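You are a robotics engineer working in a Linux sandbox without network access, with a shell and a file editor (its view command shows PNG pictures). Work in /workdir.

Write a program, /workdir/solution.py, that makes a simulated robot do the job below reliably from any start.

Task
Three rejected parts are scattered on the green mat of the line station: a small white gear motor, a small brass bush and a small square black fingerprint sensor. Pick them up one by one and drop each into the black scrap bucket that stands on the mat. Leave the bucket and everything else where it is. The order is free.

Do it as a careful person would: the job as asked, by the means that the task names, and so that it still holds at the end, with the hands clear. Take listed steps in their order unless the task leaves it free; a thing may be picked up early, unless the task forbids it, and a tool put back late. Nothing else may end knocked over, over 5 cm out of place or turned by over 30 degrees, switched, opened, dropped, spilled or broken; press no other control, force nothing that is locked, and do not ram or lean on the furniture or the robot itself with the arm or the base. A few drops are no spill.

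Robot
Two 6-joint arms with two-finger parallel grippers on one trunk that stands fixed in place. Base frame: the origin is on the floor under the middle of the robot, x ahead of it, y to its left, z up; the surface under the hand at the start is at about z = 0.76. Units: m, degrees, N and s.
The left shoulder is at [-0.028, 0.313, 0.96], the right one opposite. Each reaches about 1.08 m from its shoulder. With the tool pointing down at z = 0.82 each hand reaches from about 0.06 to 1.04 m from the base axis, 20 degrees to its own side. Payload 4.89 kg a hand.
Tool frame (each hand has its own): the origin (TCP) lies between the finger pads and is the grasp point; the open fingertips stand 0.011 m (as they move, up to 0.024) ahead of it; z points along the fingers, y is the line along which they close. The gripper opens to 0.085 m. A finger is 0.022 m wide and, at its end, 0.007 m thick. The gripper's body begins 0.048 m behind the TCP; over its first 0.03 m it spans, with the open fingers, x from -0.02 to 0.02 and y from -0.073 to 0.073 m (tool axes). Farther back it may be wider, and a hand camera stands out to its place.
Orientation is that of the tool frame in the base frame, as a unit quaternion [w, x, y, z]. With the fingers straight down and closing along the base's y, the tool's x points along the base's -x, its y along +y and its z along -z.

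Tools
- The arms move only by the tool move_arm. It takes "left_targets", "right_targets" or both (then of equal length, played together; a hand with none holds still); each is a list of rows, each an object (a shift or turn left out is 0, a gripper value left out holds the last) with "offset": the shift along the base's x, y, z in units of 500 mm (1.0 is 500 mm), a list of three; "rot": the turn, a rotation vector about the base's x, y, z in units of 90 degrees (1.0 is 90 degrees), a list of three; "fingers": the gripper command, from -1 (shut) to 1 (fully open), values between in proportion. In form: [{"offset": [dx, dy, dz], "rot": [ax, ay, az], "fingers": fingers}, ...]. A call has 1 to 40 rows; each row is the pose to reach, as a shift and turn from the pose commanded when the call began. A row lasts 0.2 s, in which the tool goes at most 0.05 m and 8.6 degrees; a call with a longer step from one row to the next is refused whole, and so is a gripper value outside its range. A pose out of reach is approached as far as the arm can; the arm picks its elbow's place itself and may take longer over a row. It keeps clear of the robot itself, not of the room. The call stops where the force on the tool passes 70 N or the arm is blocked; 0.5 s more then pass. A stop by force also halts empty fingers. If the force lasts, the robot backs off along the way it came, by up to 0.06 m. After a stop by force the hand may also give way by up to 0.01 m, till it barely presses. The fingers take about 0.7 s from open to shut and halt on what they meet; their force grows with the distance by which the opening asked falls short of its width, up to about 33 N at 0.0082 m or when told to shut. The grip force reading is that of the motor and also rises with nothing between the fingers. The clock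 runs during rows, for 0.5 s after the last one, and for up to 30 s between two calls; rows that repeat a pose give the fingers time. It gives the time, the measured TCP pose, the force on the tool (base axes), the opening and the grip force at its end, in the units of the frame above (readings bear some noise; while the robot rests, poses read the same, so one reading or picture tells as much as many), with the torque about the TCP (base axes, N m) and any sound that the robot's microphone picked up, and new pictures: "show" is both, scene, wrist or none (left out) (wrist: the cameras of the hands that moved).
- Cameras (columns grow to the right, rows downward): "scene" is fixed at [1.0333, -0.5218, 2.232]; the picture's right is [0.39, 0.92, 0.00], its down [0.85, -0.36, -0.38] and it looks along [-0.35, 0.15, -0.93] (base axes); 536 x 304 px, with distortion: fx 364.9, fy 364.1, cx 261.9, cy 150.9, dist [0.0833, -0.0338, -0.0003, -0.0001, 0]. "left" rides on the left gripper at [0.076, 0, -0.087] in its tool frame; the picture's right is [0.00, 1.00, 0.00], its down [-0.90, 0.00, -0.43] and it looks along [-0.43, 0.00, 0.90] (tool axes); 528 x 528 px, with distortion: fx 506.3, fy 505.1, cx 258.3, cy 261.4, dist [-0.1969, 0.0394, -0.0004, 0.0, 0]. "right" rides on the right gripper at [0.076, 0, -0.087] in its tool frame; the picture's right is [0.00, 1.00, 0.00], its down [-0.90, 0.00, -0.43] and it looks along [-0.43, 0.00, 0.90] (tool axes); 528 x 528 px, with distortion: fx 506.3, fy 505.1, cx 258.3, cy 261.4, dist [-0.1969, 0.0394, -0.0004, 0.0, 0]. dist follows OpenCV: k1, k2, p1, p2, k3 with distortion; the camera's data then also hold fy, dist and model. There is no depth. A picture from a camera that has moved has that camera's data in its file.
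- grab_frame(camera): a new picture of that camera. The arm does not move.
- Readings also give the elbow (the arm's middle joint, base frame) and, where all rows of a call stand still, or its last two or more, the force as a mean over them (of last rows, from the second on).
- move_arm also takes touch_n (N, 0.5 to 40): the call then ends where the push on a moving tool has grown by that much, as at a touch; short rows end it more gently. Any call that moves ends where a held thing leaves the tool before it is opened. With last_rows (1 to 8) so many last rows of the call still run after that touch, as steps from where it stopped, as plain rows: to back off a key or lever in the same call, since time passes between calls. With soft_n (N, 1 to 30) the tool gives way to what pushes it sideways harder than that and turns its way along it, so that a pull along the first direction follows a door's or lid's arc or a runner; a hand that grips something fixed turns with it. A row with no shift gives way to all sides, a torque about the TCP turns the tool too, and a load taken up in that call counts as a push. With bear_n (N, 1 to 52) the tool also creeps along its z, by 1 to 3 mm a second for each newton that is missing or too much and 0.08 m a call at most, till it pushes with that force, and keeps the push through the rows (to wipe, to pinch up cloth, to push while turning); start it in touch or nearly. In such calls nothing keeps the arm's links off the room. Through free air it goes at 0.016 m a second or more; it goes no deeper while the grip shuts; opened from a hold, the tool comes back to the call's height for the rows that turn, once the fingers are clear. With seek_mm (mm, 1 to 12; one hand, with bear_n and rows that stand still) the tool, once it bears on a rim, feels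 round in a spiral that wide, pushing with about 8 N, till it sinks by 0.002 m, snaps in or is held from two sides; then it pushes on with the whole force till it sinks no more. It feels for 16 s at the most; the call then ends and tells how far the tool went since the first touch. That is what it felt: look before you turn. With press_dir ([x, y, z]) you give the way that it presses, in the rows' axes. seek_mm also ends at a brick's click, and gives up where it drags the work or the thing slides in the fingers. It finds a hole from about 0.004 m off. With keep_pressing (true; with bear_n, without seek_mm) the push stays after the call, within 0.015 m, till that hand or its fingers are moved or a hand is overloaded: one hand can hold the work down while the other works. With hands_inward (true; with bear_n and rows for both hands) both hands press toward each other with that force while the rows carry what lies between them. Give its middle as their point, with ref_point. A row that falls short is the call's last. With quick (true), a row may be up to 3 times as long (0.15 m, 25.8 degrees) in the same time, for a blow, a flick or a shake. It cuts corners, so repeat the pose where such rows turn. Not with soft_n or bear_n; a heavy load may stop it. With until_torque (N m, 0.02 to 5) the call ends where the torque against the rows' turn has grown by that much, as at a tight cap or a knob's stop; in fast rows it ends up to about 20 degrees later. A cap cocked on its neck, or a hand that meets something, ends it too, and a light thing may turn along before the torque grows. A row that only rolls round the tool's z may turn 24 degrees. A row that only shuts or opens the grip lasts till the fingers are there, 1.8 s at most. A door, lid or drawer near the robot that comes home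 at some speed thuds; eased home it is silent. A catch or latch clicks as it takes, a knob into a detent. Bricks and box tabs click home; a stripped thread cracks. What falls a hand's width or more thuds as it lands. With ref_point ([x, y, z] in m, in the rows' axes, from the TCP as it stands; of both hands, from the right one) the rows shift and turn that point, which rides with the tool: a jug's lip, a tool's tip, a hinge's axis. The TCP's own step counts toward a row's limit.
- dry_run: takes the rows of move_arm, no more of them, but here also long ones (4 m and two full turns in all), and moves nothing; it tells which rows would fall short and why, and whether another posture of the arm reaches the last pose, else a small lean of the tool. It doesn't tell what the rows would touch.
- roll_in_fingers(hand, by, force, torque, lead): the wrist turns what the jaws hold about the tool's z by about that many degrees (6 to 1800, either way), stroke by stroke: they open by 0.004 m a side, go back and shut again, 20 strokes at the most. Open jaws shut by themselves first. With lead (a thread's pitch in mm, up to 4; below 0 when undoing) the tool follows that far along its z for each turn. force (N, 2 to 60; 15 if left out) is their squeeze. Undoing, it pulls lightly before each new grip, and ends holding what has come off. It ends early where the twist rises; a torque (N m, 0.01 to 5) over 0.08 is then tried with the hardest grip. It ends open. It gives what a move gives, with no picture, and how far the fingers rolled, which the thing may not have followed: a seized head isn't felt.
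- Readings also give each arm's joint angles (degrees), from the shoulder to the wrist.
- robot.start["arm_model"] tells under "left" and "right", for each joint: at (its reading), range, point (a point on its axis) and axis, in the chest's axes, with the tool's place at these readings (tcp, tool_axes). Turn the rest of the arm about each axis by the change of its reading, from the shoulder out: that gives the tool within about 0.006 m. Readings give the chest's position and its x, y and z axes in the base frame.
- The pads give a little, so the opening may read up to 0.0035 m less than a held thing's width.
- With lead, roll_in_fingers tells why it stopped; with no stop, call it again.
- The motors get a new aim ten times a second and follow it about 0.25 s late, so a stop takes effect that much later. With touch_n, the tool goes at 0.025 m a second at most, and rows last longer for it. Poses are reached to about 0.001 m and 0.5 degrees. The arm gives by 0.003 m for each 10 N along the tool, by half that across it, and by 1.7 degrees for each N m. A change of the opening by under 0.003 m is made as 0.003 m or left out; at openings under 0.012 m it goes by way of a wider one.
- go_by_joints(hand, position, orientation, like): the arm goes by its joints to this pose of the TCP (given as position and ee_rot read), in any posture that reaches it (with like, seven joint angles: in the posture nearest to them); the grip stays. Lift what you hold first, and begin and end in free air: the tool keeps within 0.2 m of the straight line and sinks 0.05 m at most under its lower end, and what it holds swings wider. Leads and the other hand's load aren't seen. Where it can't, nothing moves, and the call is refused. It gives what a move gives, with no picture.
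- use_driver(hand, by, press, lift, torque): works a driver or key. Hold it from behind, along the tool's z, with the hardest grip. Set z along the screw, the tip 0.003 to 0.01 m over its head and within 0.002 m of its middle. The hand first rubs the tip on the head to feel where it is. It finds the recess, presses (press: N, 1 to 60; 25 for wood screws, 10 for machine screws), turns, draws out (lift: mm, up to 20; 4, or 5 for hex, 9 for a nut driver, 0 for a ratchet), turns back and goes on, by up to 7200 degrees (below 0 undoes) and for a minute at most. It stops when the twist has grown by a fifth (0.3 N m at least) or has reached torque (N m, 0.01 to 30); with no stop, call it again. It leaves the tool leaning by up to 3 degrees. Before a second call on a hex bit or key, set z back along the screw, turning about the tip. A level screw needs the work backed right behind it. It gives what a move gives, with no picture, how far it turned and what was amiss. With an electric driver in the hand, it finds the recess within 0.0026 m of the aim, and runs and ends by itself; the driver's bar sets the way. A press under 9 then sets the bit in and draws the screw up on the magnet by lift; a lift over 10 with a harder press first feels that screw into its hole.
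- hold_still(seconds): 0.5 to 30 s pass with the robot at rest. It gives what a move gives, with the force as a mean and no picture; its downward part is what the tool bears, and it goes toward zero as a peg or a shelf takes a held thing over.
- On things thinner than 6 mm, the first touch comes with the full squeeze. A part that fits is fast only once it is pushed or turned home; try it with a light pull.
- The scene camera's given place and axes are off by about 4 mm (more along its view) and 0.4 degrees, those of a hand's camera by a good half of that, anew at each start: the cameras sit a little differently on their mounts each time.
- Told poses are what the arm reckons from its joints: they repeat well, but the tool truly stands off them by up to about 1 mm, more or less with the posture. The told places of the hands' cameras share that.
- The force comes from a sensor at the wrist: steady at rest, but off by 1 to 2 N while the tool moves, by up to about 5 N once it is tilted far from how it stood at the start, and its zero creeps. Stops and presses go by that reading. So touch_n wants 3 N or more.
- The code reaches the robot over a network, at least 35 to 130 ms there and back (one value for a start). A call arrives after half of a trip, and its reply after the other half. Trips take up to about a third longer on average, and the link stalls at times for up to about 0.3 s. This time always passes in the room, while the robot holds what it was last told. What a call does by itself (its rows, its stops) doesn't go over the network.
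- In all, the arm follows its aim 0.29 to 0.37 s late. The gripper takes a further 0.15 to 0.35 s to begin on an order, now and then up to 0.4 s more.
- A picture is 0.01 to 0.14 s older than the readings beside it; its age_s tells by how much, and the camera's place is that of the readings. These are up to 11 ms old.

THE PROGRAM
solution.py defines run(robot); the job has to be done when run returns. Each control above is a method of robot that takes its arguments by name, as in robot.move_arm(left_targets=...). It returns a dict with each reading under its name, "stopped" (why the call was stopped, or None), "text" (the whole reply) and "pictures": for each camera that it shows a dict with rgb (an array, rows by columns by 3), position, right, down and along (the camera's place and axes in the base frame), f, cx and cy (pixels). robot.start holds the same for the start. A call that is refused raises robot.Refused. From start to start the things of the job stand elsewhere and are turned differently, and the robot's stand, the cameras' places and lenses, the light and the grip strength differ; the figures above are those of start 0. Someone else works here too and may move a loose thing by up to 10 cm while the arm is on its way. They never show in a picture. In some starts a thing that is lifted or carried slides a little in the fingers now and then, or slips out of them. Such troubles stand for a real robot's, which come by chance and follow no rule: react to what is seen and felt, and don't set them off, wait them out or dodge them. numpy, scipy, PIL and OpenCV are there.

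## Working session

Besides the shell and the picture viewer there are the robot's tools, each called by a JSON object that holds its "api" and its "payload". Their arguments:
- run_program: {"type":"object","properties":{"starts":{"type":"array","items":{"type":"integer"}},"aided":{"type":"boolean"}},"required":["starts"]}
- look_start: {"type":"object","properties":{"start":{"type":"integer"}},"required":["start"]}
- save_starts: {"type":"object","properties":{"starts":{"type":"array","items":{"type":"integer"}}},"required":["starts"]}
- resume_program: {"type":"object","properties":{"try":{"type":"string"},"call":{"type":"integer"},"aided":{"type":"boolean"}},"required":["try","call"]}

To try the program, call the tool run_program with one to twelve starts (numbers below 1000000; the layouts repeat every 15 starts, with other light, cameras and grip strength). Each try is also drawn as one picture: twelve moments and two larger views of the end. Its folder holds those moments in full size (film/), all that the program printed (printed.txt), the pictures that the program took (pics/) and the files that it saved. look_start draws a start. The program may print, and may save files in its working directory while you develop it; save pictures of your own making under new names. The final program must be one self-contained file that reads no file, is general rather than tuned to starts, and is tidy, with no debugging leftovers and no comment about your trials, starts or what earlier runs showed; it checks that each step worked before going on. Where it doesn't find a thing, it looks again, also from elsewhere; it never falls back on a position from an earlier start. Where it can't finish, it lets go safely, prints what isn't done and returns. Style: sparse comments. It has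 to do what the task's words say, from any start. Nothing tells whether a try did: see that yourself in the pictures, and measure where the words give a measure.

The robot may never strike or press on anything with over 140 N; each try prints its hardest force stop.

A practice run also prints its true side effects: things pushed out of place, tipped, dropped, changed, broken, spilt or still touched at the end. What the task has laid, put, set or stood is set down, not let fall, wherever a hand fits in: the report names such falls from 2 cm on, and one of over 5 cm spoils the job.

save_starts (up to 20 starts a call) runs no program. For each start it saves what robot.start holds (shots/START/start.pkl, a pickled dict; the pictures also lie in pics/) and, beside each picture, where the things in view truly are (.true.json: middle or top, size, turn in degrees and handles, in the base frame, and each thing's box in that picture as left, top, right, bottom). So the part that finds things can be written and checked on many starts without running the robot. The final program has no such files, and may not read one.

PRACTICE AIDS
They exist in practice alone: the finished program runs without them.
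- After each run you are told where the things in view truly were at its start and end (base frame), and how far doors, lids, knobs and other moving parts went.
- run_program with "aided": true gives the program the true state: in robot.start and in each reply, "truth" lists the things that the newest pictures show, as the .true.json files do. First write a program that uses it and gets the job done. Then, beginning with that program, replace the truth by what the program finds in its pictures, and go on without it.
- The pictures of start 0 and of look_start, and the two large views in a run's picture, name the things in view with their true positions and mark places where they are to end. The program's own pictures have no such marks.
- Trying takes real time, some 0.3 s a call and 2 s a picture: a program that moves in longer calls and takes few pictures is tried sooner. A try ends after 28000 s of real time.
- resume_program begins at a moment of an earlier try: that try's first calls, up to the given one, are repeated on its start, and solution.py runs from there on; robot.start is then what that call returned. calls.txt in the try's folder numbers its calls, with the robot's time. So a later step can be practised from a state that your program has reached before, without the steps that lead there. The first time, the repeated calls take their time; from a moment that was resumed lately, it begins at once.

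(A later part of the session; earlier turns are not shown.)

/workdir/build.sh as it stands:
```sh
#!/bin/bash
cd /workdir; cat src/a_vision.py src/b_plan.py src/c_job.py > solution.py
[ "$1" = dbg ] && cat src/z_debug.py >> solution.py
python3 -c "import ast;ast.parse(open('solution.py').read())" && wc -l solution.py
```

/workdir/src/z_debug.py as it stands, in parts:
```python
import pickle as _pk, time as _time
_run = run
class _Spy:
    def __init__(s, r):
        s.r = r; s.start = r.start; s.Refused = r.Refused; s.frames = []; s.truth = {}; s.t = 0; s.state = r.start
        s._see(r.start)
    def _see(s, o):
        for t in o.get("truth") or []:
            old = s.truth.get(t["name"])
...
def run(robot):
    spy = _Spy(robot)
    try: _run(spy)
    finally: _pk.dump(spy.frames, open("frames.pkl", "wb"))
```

```bash
cd /workdir; cut -c1-170 runs/007_start0/printed.txt | head -70
```

```text
 t=2.4 move_arm right rows=8 [0.3299, -0.6206, 1.2599] open=0.0852 F=[-0.1, 1.1, 0.1]  
 t=4.3 move_arm left rows=6 [0.3595, -0.1, 1.2599] open=0.0852 F=[0.8, -0.1, 0.3]  
note() -> gear motor [ 0.575 -0.023] err [2. 1.] 0.072x0.044 c0; brass bush [ 0.469 -0.404] err [-2. -1.] 0.025x0.023 c0; fingerprint sensor [ 0.604 -0.63 ] err [-1. -1.]
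survey() -> [0.321 0.048] 0.0 [ 0.777 -0.401] err [-9. -0.]
plan(gear motor) -> right [ 0.577 -0.011  0.78 ] yaw 78 lean [0. 0.] w 0.032
 t=8.3 move_arm left rows=12 [0.3802, 0.1999, 1.2] open=0.0852 F=[0.5, -0.3, -0.5]  
 t=13.1 move_arm right rows=20 [0.5767, -0.0108, 1.1253] open=0.0852 F=[-1.1, 0.0, 0.3]  
look() -> bucket True [ 0.798 -0.401] err [12. -0.]
note() -> gear motor [ 0.575 -0.024] err [2. 0.] 0.070x0.034 c0
plan(gear motor) -> right [ 0.577 -0.012  0.78 ] yaw 82 lean [0. 0.] w 0.032
 t=16.3 move_arm right rows=10 [0.5774, -0.0117, 0.8801] open=0.0852 F=[-0.3, 0.8, 1.0]  
look() -> bucket True [ 0.798 -0.401] err [12. -0.]
note() -> gear motor [ 0.575 -0.023] err [2. 1.] 0.073x0.035 c0
plan(gear motor) -> right [ 0.576 -0.011  0.78 ] yaw 83 lean [0. 0.] w 0.032
 t=18.4 move_arm right rows=1 [0.5773, -0.0116, 0.8801] open=0.0543 F=[-0.6, 0.7, 0.7]  
 t=20.5 move_arm right rows=7 [0.5763, -0.0111, 0.8126] open=0.054 F=[-1.4, 0.2, 0.5]  
 t=24.0 move_arm right rows=16 [0.5769, -0.0112, 0.779] open=0.0543 F=[-1.5, 0.6, 1.0]  STOP stopped in row 15 (right hand): the force on the tool changed by as much as w
 t=25.1 move_arm right rows=2 [0.5768, -0.0114, 0.7843] open=0.0543 F=[-0.5, 0.3, -0.2]  
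 t=26.9 move_arm right rows=1 [0.5768, -0.0114, 0.7844] open=0.032 F=[-0.5, 0.2, 0.3]  
   TRUTH t=26.9 gear motor [0.573, -0.024, 0.771] -> [0.576, -0.024, 0.771] tilt 0
 t=29.2 move_arm right rows=8 [0.5761, -0.0109, 0.8801] open=0.032 F=[-0.5, 0.2, -1.3]  
   TRUTH t=29.2 gear motor [0.576, -0.024, 0.771] -> [0.575, -0.024, 0.867] tilt 0
take() -> True
 t=36.0 move_arm right rows=30 [0.798, -0.4015, 1.1251] open=0.032 F=[-1.1, 0.8, -1.0]  
   TRUTH t=36.0 gear motor [0.575, -0.024, 0.867] -> [0.785, -0.4, 1.112] tilt 0
look() -> bucket True [ 0.783 -0.398] err [-3.  3.]
 t=37.5 move_arm right rows=2 [0.7829, -0.3975, 1.1252] open=0.032 F=[-0.1, 1.1, -0.7]  
   TRUTH t=37.5 gear motor [0.785, -0.4, 1.112] -> [0.77, -0.396, 1.112] tilt 1
look() -> bucket True [ 0.783 -0.399] err [-3.  2.]
 t=41.0 move_arm right rows=12 [0.7828, -0.3998, 0.9798] open=0.032 F=[-0.4, 0.4, -0.1]  
   TRUTH t=41.0 gear motor [0.77, -0.396, 1.112] -> [0.77, -0.398, 0.967] tilt 0
 t=42.7 move_arm right rows=1 [0.7828, -0.3998, 0.9798] open=0.0852 F=[-0.4, 0.3, 0.1] {'heard': 'thud'} 
   TEXT heard: thud
   TRUTH t=42.7 gear motor [0.77, -0.398, 0.967] -> [0.785, -0.464, 0.775] tilt 180
 t=43.8 hold_still right rows=0 [0.7828, -0.3998, 0.9798] open=0.0852 F=[-0.5, 0.1, 0.2]  
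 t=46.0 move_arm right rows=7 [0.7831, -0.3982, 1.1253] open=0.0852 F=[-1.4, -0.2, -0.2]  
drop() -> True
fetch(gear motor) -> True
plan(brass bush) -> right [ 0.469 -0.404  0.782] yaw -15 lean [0. 0.] w 0.021
 t=48.9 move_arm right rows=11 [0.4693, -0.4047, 1.1247] open=0.0852 F=[-0.4, 0.3, -0.6]  
look() -> bucket True [ 0.782 -0.4  ] err [-4.  1.]
note() -> brass bush [ 0.469 -0.404] err [-2. -1.] 0.023x0.022 c0; fingerprint sensor [ 0.603 -0.629] err [-2. -0.] 0.023x0.022 c41
plan(brass bush) -> right [ 0.469 -0.404  0.782] yaw -15 lean [0. 0.] w 0.021
 t=52.3 move_arm right rows=10 [0.4681, -0.4042, 0.8824] open=0.0852 F=[-0.7, 0.1, 0.1]  
look() -> bucket True [ 0.798 -0.401] err [12. -0.]
note() -> brass bush [ 0.469 -0.405] err [-2. -2.] 0.025x0.022 c0
plan(brass bush) -> right [ 0.469 -0.405  0.782] yaw -15 lean [0. 0.] w 0.021
 t=55.0 move_arm right rows=1 [0.4681, -0.4043, 0.8826] open=0.0428 F=[-0.6, 0.0, 0.1]  
 t=57.1 move_arm right rows=7 [0.4688, -0.4044, 0.8144] open=0.0428 F=[-0.3, 0.2, 0.4]  
 t=60.6 move_arm right rows=16 [0.4689, -0.4047, 0.7815] open=0.0428 F=[-0.2, 0.1, 0.6]  STOP stopped in row 14 (right hand): the force on the tool changed by as much as 
 t=61.7 move_arm right rows=2 [0.4688, -0.4045, 0.7856] open=0.0428 F=[-0.3, -0.5, -0.6]  
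 t=63.9 move_arm right rows=1 [0.4688, -0.4045, 0.7856] open=0.0212 F=[-0.3, -0.5, -0.8]  
 t=66.2 move_arm right rows=8 [0.4682, -0.4045, 0.8818] open=0.0212 F=[-1.0, 0.1, -1.2]  
   TRUTH t=66.2 brass bush [0.47, -0.405, 0.768] -> [0.469, -0.405, 0.864] tilt 0
take() -> True
 t=72.2 move_arm right rows=26 [0.7984, -0.4008, 1.1248] open=0.0212 F=[-1.0, -0.2, -0.7]  
   TRUTH t=72.2 brass bush [0.469, -0.405, 0.864] -> [0.799, -0.401, 1.108] tilt 1
look() -> bucket True [ 0.783 -0.401] err [-3. -0.]
 t=73.7 move_arm right rows=2 [0.7829, -0.4013, 1.1255] open=0.0212 F=[-0.3, 0.4, -0.1]  
   TRUTH t=73.7 brass bush [0.799, -0.401, 1.108] -> [0.783, -0.402, 1.108] tilt 0
look() -> bucket True [ 0.783 -0.4  ] err [-3.  1.]
 t=77.2 move_arm right rows=12 [0.7829, -0.4003, 0.98] open=0.0212 F=[-1.1, 0.5, -0.1]  
   TRUTH t=77.2 brass bush [0.783, -0.402, 1.108] -> [0.784, -0.401, 0.963] tilt 1
 t=78.9 move_arm right rows=1 [0.7828, -0.4003, 0.9798] open=0.0852 F=[-1.0, 0.4, -0.3] {'heard': 'thud'} 
   TEXT heard: thud
   TRUTH t=78.9 brass bush [0.784, -0.401, 0.963] -> [0.785, -0.381, 0.775] tilt 90
 t=80.0 hold_still right rows=0 [0.7828, -0.4003, 0.9798] open=0.0852 F=[-1.1, 0.7, -0.1]  
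 t=82.2 move_arm right rows=7 [0.7832, -0.3999, 1.1252] open=0.0852 F=[-0.6, 0.4, -1.1]  
drop() -> True
fetch(brass bush) -> True
```

View /workdir/runs/007_start0/film.png

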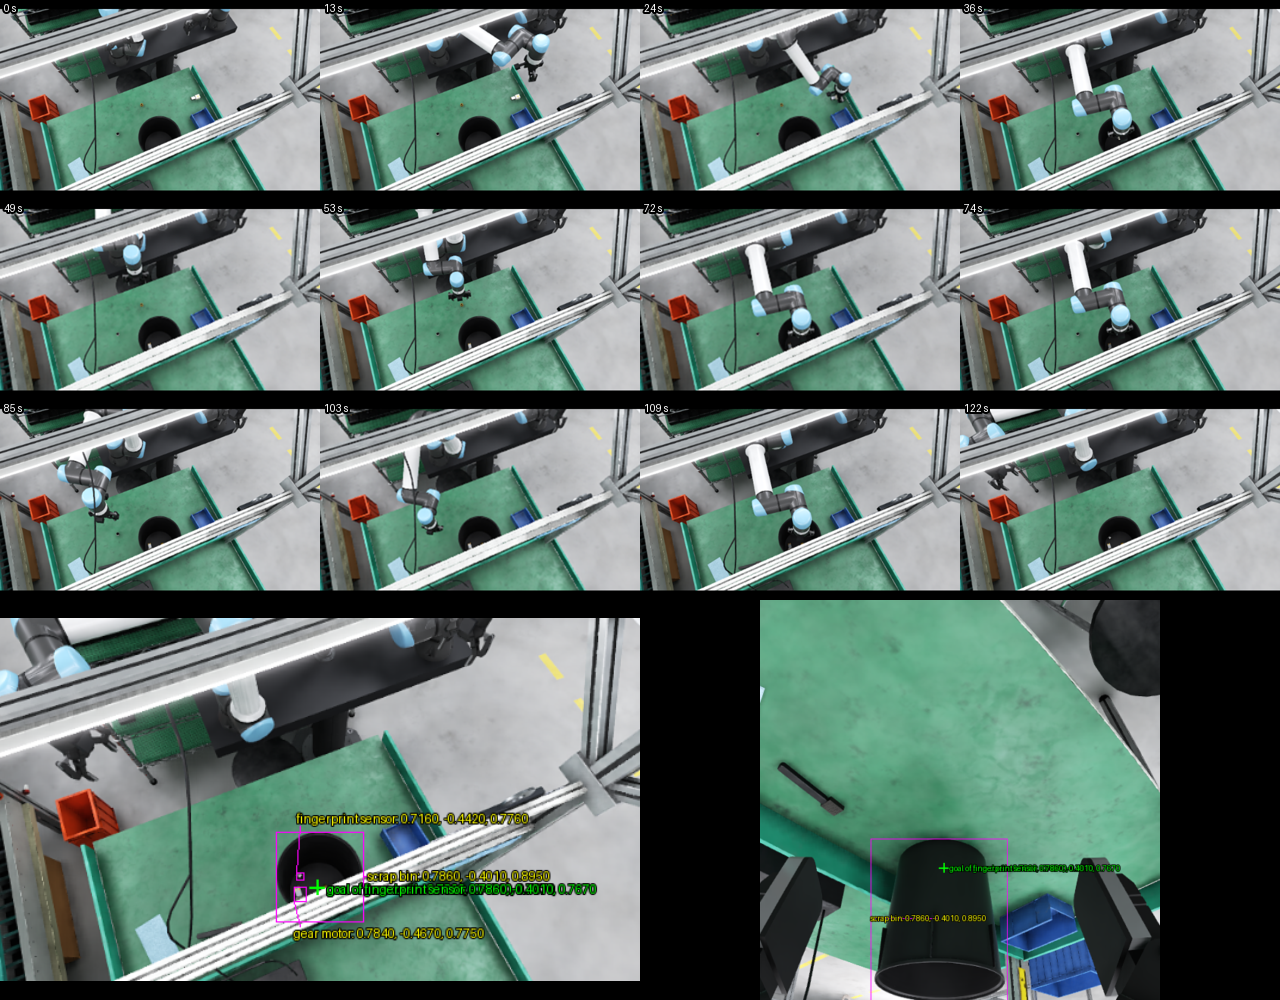

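```bash
cd /workdir; python3 - <<'E'
s=open('src/z_debug.py').read()
s=s.replace('''_run = run
''','''_run = run
import builtins as _b
_LOG = []
def print(*a):
    t = " ".join(map(str, a)); _LOG.append(t)
    if t.startswith(("Not done", "All three", "There", "The ", "Stopped")): _b.print(t)
''')
s=s.replace('''    finally: _pk.dump(spy.frames, open("frames.pkl", "wb"))''','''    finally:
        _pk.dump(spy.frames, open("frames.pkl", "wb")); open("log.txt", "w").write("\\n".join(_LOG))
        _b.print("fetch failed:", sum(l.startswith("fetch") and l.endswith("False") for l in _LOG), "other stops:", sum("STOP" in l and "as much as" not in l for l in _LOG))''')
open('src/z_debug.py','w').write(s)
E
./build.sh dbg
```

```text
822 solution.py
```

{"api": "run_program", "payload": {"starts": [1,2,3,4,5,6,7,8,9,10,11,12], "aided": true}}

```text
start 1: the program ran to its end; ended at 114 s after 74 calls; force stops 0; side effects: none; picture: runs/008_start1/film.png
truly, at the start (base frame, m): gear motor middle [0.499, 0.0, 0.771], turned 92.0 degrees; scrap bin middle [0.494, -0.28, 0.895], turned -85.0 degrees; brass bush middle [0.332, -0.132, 0.768], turned -121.0 degrees; fingerprint sensor middle [0.391, -0.466, 0.766], turned -141.0 degrees
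truly, at the end (base frame, m): gear motor middle [0.527, -0.247, 0.775], turned 80.0 degrees; scrap bin middle [0.494, -0.28, 0.895], turned -85.0 degrees; brass bush middle [0.531, -0.271, 0.775], turned -164.0 degrees; fingerprint sensor middle [0.51, -0.279, 0.77], turned -137.0 degrees
All three parts are in the scrap bucket.
fetch failed: 0 other stops: 0

start 2: the program ran to its end; ended at 111 s after 73 calls; force stops 0; side effects: none; picture: runs/008_start2/film.png
truly, at the start (base frame, m): gear motor middle [0.369, -0.081, 0.771], turned -117.0 degrees; scrap bin middle [0.467, -0.379, 0.895], turned -8.0 degrees; brass bush middle [0.354, -0.175, 0.768], turned 114.0 degrees; fingerprint sensor middle [0.443, -0.737, 0.766], turned 147.0 degrees
truly, at the end (base frame, m): gear motor middle [0.4, -0.34, 0.78], turned -108.0 degrees; scrap bin middle [0.467, -0.379, 0.895], turned -8.0 degrees; brass bush middle [0.455, -0.411, 0.772], turned 27.0 degrees; fingerprint sensor middle [0.391, -0.423, 0.776], turned 114.0 degrees
All three parts are in the scrap bucket.
fetch failed: 0 other stops: 0

start 3: the program ran to its end; ended at 113 s after 73 calls; force stops 0; side effects: none; picture: runs/008_start3/film.png
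truly, at the start (base frame, m): gear motor middle [0.524, -0.278, 0.771], turned -157.0 degrees; scrap bin middle [0.622, -0.462, 0.895], turned -94.0 degrees; brass bush middle [0.35, -0.33, 0.768], turned -19.0 degrees; fingerprint sensor middle [0.424, -0.741, 0.766], turned 119.0 degrees
truly, at the end (base frame, m): gear motor middle [0.653, -0.471, 0.775], turned 151.0 degrees; scrap bin middle [0.622, -0.462, 0.895], turned -94.0 degrees; brass bush middle [0.606, -0.437, 0.772], turned 109.0 degrees; fingerprint sensor middle [0.615, -0.471, 0.77], turned -11.0 degrees
All three parts are in the scrap bucket.
fetch failed: 0 other stops: 0

start 4: the program ran to its end; ended at 144 s after 93 calls; force stops 0; side effects: none; picture: runs/008_start4/film.png
truly, at the start (base frame, m): gear motor middle [0.436, -0.212, 0.771], turned -151.0 degrees; scrap bin middle [0.642, -0.493, 0.895], turned -176.0 degrees; brass bush middle [0.642, -0.255, 0.768], turned 142.0 degrees; fingerprint sensor middle [0.367, -0.728, 0.766], turned 62.0 degrees
truly, at the end (base frame, m): gear motor middle [0.593, -0.511, 0.78], turned 154.0 degrees; scrap bin middle [0.642, -0.493, 0.895], turned -176.0 degrees; brass bush middle [0.668, -0.416, 0.772], turned 4.0 degrees; fingerprint sensor middle [0.665, -0.481, 0.776], turned 172.0 degrees
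All three parts are in the scrap bucket.
fetch failed: 1 other stops: 0

start 5: the program ran to its end; ended at 600 s after 434 calls; force stops 0; side effects: none; picture: runs/008_start5/film.png
truly, at the start (base frame, m): gear motor middle [0.768, -0.216, 0.771], turned -38.0 degrees; scrap bin middle [0.549, -0.38, 0.895], turned 97.0 degrees; brass bush middle [0.429, -0.165, 0.768], turned 116.0 degrees; fingerprint sensor middle [0.434, -0.648, 0.766], turned 88.0 degrees
truly, at the end (base frame, m): gear motor middle [0.802, -0.237, 0.771], turned -31.0 degrees; scrap bin middle [0.549, -0.38, 0.895], turned 97.0 degrees; brass bush middle [0.577, -0.394, 0.772], turned 106.0 degrees; fingerprint sensor middle [0.553, -0.375, 0.77], turned -110.0 degrees
Not done: gear motor
fetch failed: 10 other stops: 3

start 6: the program ran to its end; ended at 116 s after 74 calls; force stops 0; side effects: none; picture: runs/008_start6/film.png
truly, at the start (base frame, m): gear motor middle [0.389, -0.1, 0.771], turned 177.0 degrees; scrap bin middle [0.613, -0.403, 0.895], turned 96.0 degrees; brass bush middle [0.384, -0.191, 0.768], turned -15.0 degrees; fingerprint sensor middle [0.353, -0.888, 0.766], turned -127.0 degrees
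truly, at the end (base frame, m): gear motor middle [0.561, -0.415, 0.78], turned 20.0 degrees; scrap bin middle [0.613, -0.403, 0.895], turned 96.0 degrees; brass bush middle [0.58, -0.367, 0.772], turned 105.0 degrees; fingerprint sensor middle [0.695, -0.395, 0.77], turned -43.0 degrees
All three parts are in the scrap bucket.
fetch failed: 0 other stops: 0

start 7: the program ran to its end; ended at 121 s after 73 calls; force stops 0; side effects: none; picture: runs/008_start7/film.png
truly, at the start (base frame, m): gear motor middle [0.427, -0.01, 0.771], turned -24.0 degrees; scrap bin middle [0.627, -0.453, 0.895], turned 106.0 degrees; brass bush middle [0.495, -0.134, 0.768], turned 40.0 degrees; fingerprint sensor middle [0.35, -0.616, 0.766], turned -80.0 degrees
truly, at the end (base frame, m): gear motor middle [0.586, -0.451, 0.78], turned 53.0 degrees; scrap bin middle [0.627, -0.453, 0.895], turned 106.0 degrees; brass bush middle [0.663, -0.459, 0.772], turned 67.0 degrees; fingerprint sensor middle [0.627, -0.402, 0.77], turned 35.0 degrees
All three parts are in the scrap bucket.
fetch failed: 0 other stops: 0

start 8: the program ran to its end; ended at 150 s after 96 calls; force stops 0; side effects: none; picture: runs/008_start8/film.png
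truly, at the start (base frame, m): gear motor middle [0.723, -0.47, 0.771], turned -129.0 degrees; scrap bin middle [0.425, -0.535, 0.895], turned -86.0 degrees; brass bush middle [0.454, -0.165, 0.768], turned 9.0 degrees; fingerprint sensor middle [0.594, -0.811, 0.766], turned -113.0 degrees
truly, at the end (base frame, m): gear motor middle [0.447, -0.547, 0.775], turned 122.0 degrees; scrap bin middle [0.425, -0.535, 0.895], turned -86.0 degrees; brass bush middle [0.507, -0.551, 0.775], turned -83.0 degrees; fingerprint sensor middle [0.382, -0.528, 0.77], turned -95.0 degrees
All three parts are in the scrap bucket.
fetch failed: 1 other stops: 0

start 9: the program ran to its end; ended at 118 s after 74 calls; force stops 0; side effects: none; picture: runs/008_start9/film.png
truly, at the start (base frame, m): gear motor middle [0.562, -0.279, 0.771], turned -79.0 degrees; scrap bin middle [0.671, -0.476, 0.895], turned 70.0 degrees; brass bush middle [0.591, -0.139, 0.768], turned -126.0 degrees; fingerprint sensor middle [0.405, -0.916, 0.766], turned -120.0 degrees
truly, at the end (base frame, m): gear motor middle [0.679, -0.463, 0.775], turned -83.0 degrees; scrap bin middle [0.671, -0.476, 0.895], turned 70.0 degrees; brass bush middle [0.631, -0.509, 0.772], turned -52.0 degrees; fingerprint sensor middle [0.72, -0.48, 0.776], turned 128.0 degrees
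All three parts are in the scrap bucket.
fetch failed: 0 other stops: 0

start 10: the program ran to its end; ended at 114 s after 73 calls; force stops 0; side effects: none; picture: runs/008_start10/film.png
truly, at the start (base frame, m): gear motor middle [0.565, -0.352, 0.771], turned 42.0 degrees; scrap bin middle [0.755, -0.471, 0.895], turned -172.0 degrees; brass bush middle [0.715, -0.304, 0.768], turned -178.0 degrees; fingerprint sensor middle [0.419, -0.725, 0.766], turned -121.0 degrees
truly, at the end (base frame, m): gear motor middle [0.713, -0.437, 0.775], turned 129.0 degrees; scrap bin middle [0.755, -0.471, 0.895], turned -172.0 degrees; brass bush middle [0.703, -0.436, 0.792], turned 159.0 degrees; fingerprint sensor middle [0.724, -0.48, 0.77], turned -110.0 degrees
All three parts are in the scrap bucket.
fetch failed: 0 other stops: 0

start 11: the program ran to its end; ended at 117 s after 73 calls; force stops 0; side effects: none; picture: runs/008_start11/film.png
truly, at the start (base frame, m): gear motor middle [0.546, -0.019, 0.771], turned 157.0 degrees; scrap bin middle [0.725, -0.338, 0.895], turned -82.0 degrees; brass bush middle [0.441, -0.114, 0.768], turned -48.0 degrees; fingerprint sensor middle [0.639, -0.721, 0.766], turned 38.0 degrees
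truly, at the end (base frame, m): gear motor middle [0.703, -0.326, 0.775], turned 75.0 degrees; scrap bin middle [0.725, -0.338, 0.895], turned -82.0 degrees; brass bush middle [0.716, -0.362, 0.772], turned -118.0 degrees; fingerprint sensor middle [0.741, -0.272, 0.77], turned -139.0 degrees
All three parts are in the scrap bucket.
fetch failed: 0 other stops: 0

start 12: the program ran to its end; ended at 116 s after 73 calls; force stops 0; side effects: none; picture: runs/008_start12/film.png
truly, at the start (base frame, m): gear motor middle [0.649, -0.16, 0.771], turned -4.0 degrees; scrap bin middle [0.654, -0.483, 0.895], turned -136.0 degrees; brass bush middle [0.414, -0.331, 0.768], turned -98.0 degrees; fingerprint sensor middle [0.441, -0.745, 0.766], turned 130.0 degrees
truly, at the end (base frame, m): scrap bin middle [0.654, -0.483, 0.895], turned -136.0 degrees; fingerprint sensor middle [0.653, -0.455, 0.77], turned 110.0 degrees
All three parts are in the scrap bucket.
fetch failed: 0 other stops: 0
```

```bash
cd /workdir; for s in 4 8; do echo == $s; grep -B9 -A12 -m1 "fetch.*False" runs/008_start$s/log.txt | cut -c1-190; done; echo == 5; grep -E "plan|take|fetch|STOP|TRUTH.*gear|drop|note.*gear" runs/008_start5/log.txt | cut -c1-230 | head -48
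```

```text
== 4
 t=85.6 move_arm right rows=1 [0.3653, -0.726, 0.8824] open=0.0429 F=[0.6, -0.1, 0.5]  
 t=87.7 move_arm right rows=7 [0.3654, -0.7284, 0.8148] open=0.0429 F=[0.7, 0.0, 1.1]  
   TRUTH t=87.7 fingerprint sensor [0.367, -0.728, 0.766] -> [0.298, -0.794, 0.766] tilt 0
 t=91.2 move_arm right rows=16 [0.3656, -0.7278, 0.7816] open=0.0429 F=[0.5, 0.4, 2.0]  STOP stopped in row 14 (right hand): the force on the tool changed by as much as was asked; the comman
 t=92.3 move_arm right rows=2 [0.3657, -0.7275, 0.7856] open=0.0429 F=[0.5, 0.6, 0.0]  
 t=94.1 move_arm right rows=1 [0.3657, -0.7275, 0.7856] open=0.0 F=[0.3, 0.4, 0.0]  
take() -> False
 t=95.6 move_arm right rows=1 [0.3657, -0.7275, 0.7856] open=0.0432 F=[0.1, 0.5, 0.4]  
 t=97.9 move_arm right rows=8 [0.3655, -0.728, 0.8818] open=0.0432 F=[0.4, -0.3, 0.6]  
fetch(fingerprint sensor) -> False
 t=103.2 move_arm right rows=21 [0.331, -0.8797, 1.24] open=0.0851 F=[0.6, 0.7, -0.2]  
look() -> bucket True [ 0.64  -0.492] err [-2.  1.]
note() -> fingerprint sensor [ 0.297 -0.792] err [-1.  2.] 0.023x0.023 c0
search(fingerprint sensor) -> True
plan(fingerprint sensor) -> right [ 0.297 -0.792  0.782] yaw -75 lean [0. 0.] w 0.021
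 t=107.1 move_arm right rows=13 [0.2975, -0.7923, 1.1256] open=0.0851 F=[0.3, -0.2, 0.4]  
look() -> bucket True [ 0.64  -0.492] err [-2.  1.]
note() -> fingerprint sensor [ 0.296 -0.793] err [-2.  1.] 0.023x0.022 c0
plan(fingerprint sensor) -> right [ 0.296 -0.793  0.782] yaw -75 lean [0. 0.] w 0.021
 t=110.3 move_arm right rows=10 [0.297, -0.7925, 0.8818] open=0.0851 F=[0.5, 0.5, 0.9]  
look() -> bucket True [ 0.64  -0.492] err [-2.  1.]
note() -> fingerprint sensor [ 0.297 -0.794] err [-1.  0.] 0.023x0.022 c0
== 8
 t=92.0 move_arm right rows=1 [0.5967, -0.814, 0.8829] open=0.0435 F=[-0.1, 0.0, 0.3]  
 t=94.2 move_arm right rows=7 [0.596, -0.814, 0.8138] open=0.0435 F=[-0.4, 0.0, 0.4]  
   TRUTH t=94.2 fingerprint sensor [0.594, -0.811, 0.766] -> [0.604, -0.762, 0.766] tilt 0
 t=97.7 move_arm right rows=16 [0.5955, -0.8147, 0.7821] open=0.0435 F=[-0.2, -0.3, 1.0]  STOP stopped in row 14 (right hand): the force on the tool changed by as much as was asked; the comm
 t=98.8 move_arm right rows=2 [0.5954, -0.8149, 0.7859] open=0.0435 F=[0.1, -0.3, 0.0]  
 t=100.6 move_arm right rows=1 [0.5954, -0.8149, 0.786] open=0.0 F=[0.1, -0.2, 0.0]  
take() -> False
 t=102.2 move_arm right rows=1 [0.5954, -0.8149, 0.786] open=0.0435 F=[0.1, -0.3, 0.0]  
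 t=104.5 move_arm right rows=8 [0.5965, -0.8142, 0.8825] open=0.0435 F=[0.0, -0.1, -0.4]  
fetch(fingerprint sensor) -> False
 t=109.9 move_arm right rows=20 [0.3847, -0.8778, 1.2398] open=0.0848 F=[0.2, 0.1, -0.1]  
look() -> bucket True [ 0.427 -0.529] err [2. 6.]
note() -> fingerprint sensor [ 0.607 -0.762] err [3. 0.] 0.025x0.023 c0
search(fingerprint sensor) -> True
plan(fingerprint sensor) -> right [ 0.609 -0.763  0.783] yaw -45 lean [-0.  8.] w 0.021
 t=113.4 move_arm right rows=11 [0.6187, -0.7731, 1.1252] open=0.0848 F=[-0.6, 0.0, 0.1]  
look() -> bucket True [ 0.425 -0.526] err [-0.  9.]
note() -> fingerprint sensor [ 0.606 -0.765] err [ 2. -3.] 0.023x0.022 c0
plan(fingerprint sensor) -> right [ 0.607 -0.766  0.783] yaw -45 lean [-0.  8.] w 0.021
 t=116.7 move_arm right rows=10 [0.6171, -0.7759, 0.8823] open=0.0848 F=[-0.2, 0.3, 0.3]  
look() -> bucket True [ 0.423 -0.524] err [-2. 11.]
note() -> fingerprint sensor [ 0.606 -0.765] err [ 2. -3.] 0.022x0.021 c0
== 5
note() -> fingerprint sensor [ 0.432 -0.644] err [-2.  4.] 0.024x0.023 c0; gear motor [ 0.773 -0.219] err [ 5. -3.] 0.068x0.052 c97; brass bush [ 0.432 -0.167] err [ 3. -2.] 0.026x0.025 c0
plan(gear motor) -> left [ 0.759 -0.225  0.794] yaw -126 lean [24.  8.] w 0.032
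note() -> gear motor [ 0.766 -0.22 ] err [-2. -4.] 0.070x0.037 c0
plan(gear motor) -> left [ 0.751 -0.226  0.794] yaw -127 lean [24.  8.] w 0.032
note() -> gear motor [ 0.766 -0.22 ] err [-2. -4.] 0.073x0.042 c0
plan(gear motor) -> left [ 0.752 -0.226  0.792] yaw -122 lean [24.  0.] w 0.032
 t=24.1 move_arm left rows=16 [0.752, -0.226, 0.7922] open=0.0543 F=[0.9, 1.1, 0.6]  STOP stopped in row 14 (left hand): the force on the tool changed by as much as was asked; the commanded pose now l
   TRUTH t=27.3 gear motor [0.768, -0.216, 0.771] -> [0.782, -0.225, 0.771] tilt 0
take() -> False
fetch(gear motor) -> False
plan(brass bush) -> right [ 0.43  -0.168  0.783] yaw 15 lean [ 0. -8.] w 0.021
plan(brass bush) -> right [ 0.422 -0.163  0.783] yaw 15 lean [ 0. -8.] w 0.021
plan(brass bush) -> right [ 0.422 -0.163  0.783] yaw 15 lean [ 0. -8.] w 0.021
 t=53.6 move_arm right rows=16 [0.4232, -0.1633, 0.7836] open=0.0432 F=[-0.1, -1.0, 0.8]  STOP stopped in row 14 (right hand): the force on the tool changed by as much as was asked; the commanded pose now 
take() -> True
 t=60.1 move_arm right rows=24 [0.409, -0.1664, 0.9639] open=0.0 F=[0.4, -0.6, -0.2] {'heard': 'thud'} STOP stopped in row 6 (right hand): the held thing left the tool; the commanded pose is now the measured one
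drop() -> False
fetch(brass bush) -> False
plan(fingerprint sensor) -> right [ 0.432 -0.644  0.782] yaw -45 lean [0. 0.] w 0.021
plan(fingerprint sensor) -> right [ 0.435 -0.643  0.782] yaw -45 lean [0. 0.] w 0.021
plan(fingerprint sensor) -> right [ 0.435 -0.644  0.782] yaw -45 lean [0. 0.] w 0.021
 t=77.4 move_arm right rows=16 [0.4343, -0.6446, 0.7825] open=0.0429 F=[0.4, -0.2, 0.6]  STOP stopped in row 14 (right hand): the force on the tool changed by as much as was asked; the commanded pose now 
take() -> True
 t=85.3 move_arm right rows=25 [0.4346, -0.6436, 1.0793] open=0.0 F=[-0.3, -0.2, -0.8] {'heard': 'thud'} STOP stopped in row 10 (right hand): the held thing left the tool; the commanded pose is now the measured one
drop() -> False
fetch(fingerprint sensor) -> False
note() -> gear motor [ 0.787 -0.228] err [ 5. -3.] 0.069x0.051 c0; brass bush [ 0.418 -0.167] err [ 3. -2.] 0.025x0.025 c0
plan(gear motor) -> left [ 0.775 -0.232  0.794] yaw 58 lean [-24.   8.] w 0.032
note() -> gear motor [ 0.785 -0.223] err [3. 2.] 0.068x0.038 c0
plan(gear motor) -> left [ 0.773 -0.228  0.794] yaw 58 lean [-24.   8.] w 0.032
note() -> gear motor [ 0.785 -0.223] err [3. 2.] 0.069x0.041 c0
plan(gear motor) -> left [ 0.773 -0.228  0.794] yaw 59 lean [-24.   8.] w 0.032
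 t=114.4 move_arm left rows=16 [0.7734, -0.2287, 0.7933] open=0.054 F=[0.8, 0.5, 0.2]  STOP stopped in row 15 (left hand): the force on the tool changed by as much as was asked; the commanded pose now l
 t=117.2 move_arm left rows=1 [0.7727, -0.2284, 0.8041] open=0.0 F=[0.9, 0.4, -0.8]  STOP stopped in row 1 (left hand): the held thing left the tool; the commanded pose is now the measured one
   TRUTH t=117.2 gear motor [0.782, -0.225, 0.771] -> [0.801, -0.237, 0.771] tilt 0
take() -> False
fetch(gear motor) -> False
plan(brass bush) -> right [ 0.416 -0.168  0.783] yaw 15 lean [ 0. -8.] w 0.021
plan(brass bush) -> right [ 0.408 -0.163  0.783] yaw 15 lean [-0. -8.] w 0.021
plan(brass bush) -> right [ 0.409 -0.163  0.783] yaw 15 lean [ 0. -8.] w 0.021
 t=144.9 move_arm right rows=16 [0.4084, -0.1635, 0.7836] open=0.0432 F=[0.2, -0.4, 1.2]  STOP stopped in row 14 (right hand): the force on the tool changed by as much as was asked; the commanded pose now 
take() -> True
drop() -> True
fetch(brass bush) -> True
plan(fingerprint sensor) -> right [ 0.429 -0.641  0.782] yaw -45 lean [0. 0.] w 0.021
plan(fingerprint sensor) -> right [ 0.434 -0.641  0.782] yaw -45 lean [0. 0.] w 0.021
plan(fingerprint sensor) -> right [ 0.433 -0.642  0.782] yaw -45 lean [0. 0.] w 0.021
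 t=178.4 move_arm right rows=16 [0.4333, -0.6424, 0.7825] open=0.0435 F=[0.1, -0.2, 1.0]  STOP stopped in row 14 (right hand): the force on the tool changed by as much as was asked; the commanded pose now 
```

```bash
cd /workdir && cat build.sh && cat src/a_vision.py
```

```text
#!/bin/bash
cd /workdir; cat src/a_vision.py src/b_plan.py src/c_job.py > solution.py
[ "$1" = dbg ] && cat src/z_debug.py >> solution.py
python3 -c "import ast;ast.parse(open('solution.py').read())" && wc -l solution.py
"""Put the gear motor, the brass bush and the fingerprint sensor into the scrap bucket."""
from collections import namedtuple

import cv2
import numpy as np
from scipy.spatial.distance import cdist
from scipy.spatial.transform import Rotation

MOTOR, BUSH, SENSOR = "gear motor", "brass bush", "fingerprint sensor"

MAT_Z = 0.76
MAT_DEPTH, MAT_WIDTH = 0.58, 1.10
WALL_HEIGHT, WALL_THICKNESS = 0.072, 0.015
TRAY_HEIGHT = 0.078
RIM_Z, RIM_RADIUS, FOOT_RADIUS = MAT_Z + 0.27, 0.120, 0.092
PART_Z = MAT_Z + 0.011

Part = namedtuple("Part", "name xy angle length width clutter distance")


# ---------------------------------------------------------------- seeing

def turn(angle):
    c, s = np.cos(angle), np.sin(angle)
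    return np.array([[c, -s], [s, c]])


def grid(x0, x1, y0, y1, step):
    return np.stack(np.meshgrid(np.arange(x0, x1, step), np.arange(y0, y1, step), indexing="ij"), -1)


def disk(radius):
    k = np.arange(-int(radius), int(radius) + 1)
    return (np.hypot(k[:, None], k) <= radius).astype(np.uint8)


class View:
    """One picture, its colours balanced on the mat, that can be sampled at points of the room."""

    def __init__(self, picture):
        self.picture = picture
        self.position = np.array(picture["position"], float)
        self.axes = np.array([picture[k] for k in ("right", "down", "along")], float)
        rgb = cv2.GaussianBlur(picture["rgb"].astype(np.float32), (0, 0), 0.7)
        r, g, b = cv2.split(rgb)
        matlike = (g > 1.25 * r) & (g < 2.2 * r) & (g > 1.08 * b) & (g > 60)
        usual = np.array([0.61, 1.0, 0.79])
        mat = np.median(rgb[matlike], axis=0) if matlike.sum() > 2000 else 130 * usual
        self.rgb = (rgb / mat[1] * np.clip(usual * mat[1] / mat, 0.88, 1.14)).astype(np.float32)

    def pixels(self, xy, z):
        p = self.picture
        c = (np.dstack([xy, np.full(xy.shape[:2], z)]) - self.position) @ self.axes.T
        depth = np.maximum(c[..., 2], 1e-3)
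        x, y = c[..., 0] / depth, c[..., 1] / depth
        r2 = x * x + y * y
        k1, k2, p1, p2, k3 = p.get("dist", np.zeros(5))
        gain = 1 + r2 * (k1 + r2 * (k2 + r2 * k3))
        u = (x * gain + 2 * p1 * x * y + p2 * (r2 + 2 * x * x)) * p["f"] + p["cx"]
        v = (y * gain + p1 * (r2 + 2 * y * y) + 2 * p2 * x * y) * p.get("fy", p["f"]) + p["cy"]
        return [np.where(r2 < 1.2, a, -9).astype(np.float32) for a in (u, v)]

    def sample(self, xy, z):
        return Colours(cv2.remap(self.rgb, *self.pixels(xy, z), cv2.INTER_LINEAR,
                                 borderMode=cv2.BORDER_CONSTANT, borderValue=(np.nan,) * 3))


class Colours:
    def __init__(self, rgb):
        r, g, b = cv2.split(rgb)
        self.seen = ~np.isnan(g)
        self.level = g
        self.green = (g - r > 0.17 * g + 0.02) & (g > b) & ((g > 0.36) | (g > 2.2 * r + 0.1))
        self.blue = (b > 1.3 * g + 0.03) & (b > 1.7 * r)
        self.dark = (np.maximum(g, b) < 0.42) & ~self.green & ~self.blue
        self.grey = (np.abs(g - r) < 0.15 * g + 0.04) & (np.abs(b - r) < 0.2 * g + 0.04)
        self.brass = (r - b > 0.3 * r + 0.05) & (r > 0.85 * g)


class Bench:
    """The mat's frame: origin at its front left corner, u to the back, v to the left."""

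    def __init__(self, origin, angle):
        self.origin, self.angle = np.asarray(origin, float), angle

    def local(self, xy):
        return (xy - self.origin) @ turn(self.angle)

    def world(self, uv):
        return np.asarray(uv) @ turn(self.angle).T + self.origin

    def inset(self, xy):
        u, v = np.moveaxis(self.local(xy), -1, 0)
        return np.minimum(np.minimum(u, MAT_DEPTH - u), np.minimum(-v, v + MAT_WIDTH))


def green_edge(views, cells, z):
    """The row of cells at which green begins, and the number of columns that show it."""
    rise = np.zeros(len(cells))
    for view in views:
        colours = view.sample(cells, z)
        sign = np.where(colours.seen, 2.0 * colours.green - 1, np.nan)
        for k in range(1, 7):
            rise[6:-6] += np.nansum(sign[5 + k:len(cells) - 7 + k] - sign[6 - k:-6 - k], axis=1) / 12
    return int(rise.argmax()), rise.max()


def find_bench(views):
    cells = grid(0.15, 0.55, -0.9, -0.05, 0.002)[:, ::5]
    fits = [(*green_edge(views, cells @ turn(a).T, MAT_Z), a) for a in np.radians(np.arange(-8, 8.1, 0.5))]
    row, front_votes, angle = max(fits, key=lambda fit: fit[1])
    front = cells[row, 0, 0] - 0.001
    cells = grid(front + 0.08, front + 0.5, -0.2, 0.25, 0.002)[::5, ::-1].swapaxes(0, 1)
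    row, side_votes = green_edge(views, cells @ turn(angle).T, MAT_Z + WALL_HEIGHT)
    if front_votes < 25 or side_votes < 15:
        return None
    return Bench(turn(angle) @ [front, cells[row, 0, 1] + 0.001 - WALL_THICKNESS], angle)


def find_tray(views, bench):
    """Centre, half sizes and angle of the blue parts tray."""
    cells = bench.world(grid(0, MAT_DEPTH, -MAT_WIDTH, 0, 0.003))
    votes = np.zeros(cells.shape[:2], np.uint8)
    for view in views:
        votes |= view.sample(cells, MAT_Z).blue & view.sample(cells, MAT_Z + 0.03).blue
    count, labels, stats, _ = cv2.connectedComponentsWithStats(cv2.morphologyEx(votes, cv2.MORPH_OPEN, disk(2)))
    if count < 2 or stats[1:, cv2.CC_STAT_AREA].max() < 300:
        return None
    points = cells[labels == 1 + stats[1:, cv2.CC_STAT_AREA].argmax()]
    centre, size, angle = cv2.minAreaRect(points.astype(np.float32) * 1000)
    return np.array(centre) / 1000, np.array(size) / 2000 + 0.004, np.radians(angle)


def find_bucket(views, bench):
    """The place at which the bucket's foot and rim best fit the black patch in all views."""
    step, pad, band = 0.003, RIM_RADIUS, 0.012
    cells = bench.world(grid(-pad, MAT_DEPTH + pad, -MAT_WIDTH - pad, pad, step))
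    reach = np.arange(-46, 47) * step
    radius = np.hypot(reach[:, None], reach)
    filled, edged = np.zeros((2, *cells.shape[:2]), np.float32)
    for z, size in ((MAT_Z, FOOT_RADIUS), (RIM_Z - 0.004, RIM_RADIUS)):
        inside = (radius < size - 0.004) / np.sum(radius < size - 0.004)
        edge = np.sign(size - radius) * np.clip(1 - np.abs(radius - size) / band, 0, None)
        edge = np.where(edge > 0, edge / edge[edge > 0].sum(), edge / -edge[edge < 0].sum())
        colours = [view.sample(cells, z) for view in views]
        black = np.sum([c.dark for c in colours], 0, dtype=np.float32)
        clear = np.sum([c.green | c.blue for c in colours], 0, dtype=np.float32)
        filled += cv2.filter2D(black - 2 * clear, -1, inside) / 2
        edged -= cv2.filter2D(clear, -1, edge)
    score = np.where(bench.inset(cells) > 0.04, filled + 2 * edged, -np.inf)
    best = np.unravel_index(score.argmax(), score.shape)
    return cells[best] if filled[best] > 0.5 and edged[best] > 0.25 else None


def name_of(length, width, colours, blob):
    if 0.052 < length < 0.088 and 0.018 < width < 0.052 and colours.level[blob].mean() > 0.75:
        return MOTOR
    if 0.015 < length < 0.038 and 0.011 < width < 0.030:
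        if colours.brass[blob].mean() > 0.08:
            return BUSH
        if length < 0.032 and colours.grey[blob].mean() > 0.55:
            return SENSOR
    return None


def measure(points):
    """Middle, direction of the broader end, length and width of a blob."""
    centroid = points.mean(0)
    axis = np.linalg.eigh(np.cov(points.T))[1][:, 1]
    angle = np.arctan2(axis[1], axis[0])
    local = (points - centroid) @ turn(angle)
    shift = (local[:, 0].min() + local[:, 0].max()) / 2
    return centroid + shift * axis, angle + np.pi * (shift > 0), *np.ptp(local, axis=0)


def solid(mask, step):
    """The mask with small holes filled and thin lines removed."""
    mask = cv2.morphologyEx(mask.astype(np.uint8), cv2.MORPH_CLOSE, disk(0.002 / step))
    for outline in cv2.findContours(mask, cv2.RETR_LIST, cv2.CHAIN_APPROX_SIMPLE)[0]:
        if 0 < cv2.contourArea(outline, True) * step ** 2 < 0.001:
            cv2.drawContours(mask, [outline], 0, 1, -1)
    return cv2.morphologyEx(mask, cv2.MORPH_OPEN, disk(0.0035 / step))


def find_parts(view, bench):
    """The parts that lie on the mat in this view."""
    eye, height = view.position[:2], view.position[2] - PART_Z
    step = np.clip(height / 500, 0.0005, 0.001)
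    reach = 1.25 * height
    u, v = bench.local(eye)
    cells = grid(max(u - reach, -0.02), min(u + reach, MAT_DEPTH + 0.02),
                 max(v - reach, -MAT_WIDTH - 0.02), min(v + reach, 0.02), step)
    if not cells.size:
        return []
    cells = bench.world(cells)
    colours = view.sample(cells, PART_Z)
    ground = colours.green | colours.blue
    on_mat = bench.inset(eye + (cells - eye) * (1 + (PART_Z - MAT_Z) / height)) > 0.002
    things = solid(on_mat & ~ground, step)
    # The second mask frees a part whose outline runs into something black.
    bright = solid(on_mat & ~ground & (colours.level > 0.62), step)
    parts, pad = [], int(0.01 / step)
    for mask in (things, bright):
        count, labels, stats, _ = cv2.connectedComponentsWithStats(mask)
        for i in range(1, count):
            left, top, w, h, area = stats[i]
            if not 1.3e-4 < area * step ** 2 < 3.2e-3:
                continue
            if min(left, top, mask.shape[1] - left - w, mask.shape[0] - top - h) < pad:
                continue
            blob = labels == i
            halo = cv2.dilate(blob.astype(np.uint8), disk(0.006 / step)).astype(bool)
            if not colours.seen[halo].all() or ground[halo & ~blob].mean() < 0.5:
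                continue
            xy, angle, length, width = measure(cells[blob])
            name = name_of(length, width, colours, blob)
            if name and all(np.linalg.norm(xy - p.xy) > p.length / 2 + 0.005 for p in parts):
                others = cells[::4, ::4][((things > 0) & colours.seen & ~halo)[::4, ::4]]
                clutter = others[np.linalg.norm(others - xy, axis=1) < 0.07]
                parts.append(Part(name, xy, angle, length, width, clutter, np.hypot(height, np.linalg.norm(xy - eye))))
    return parts
```

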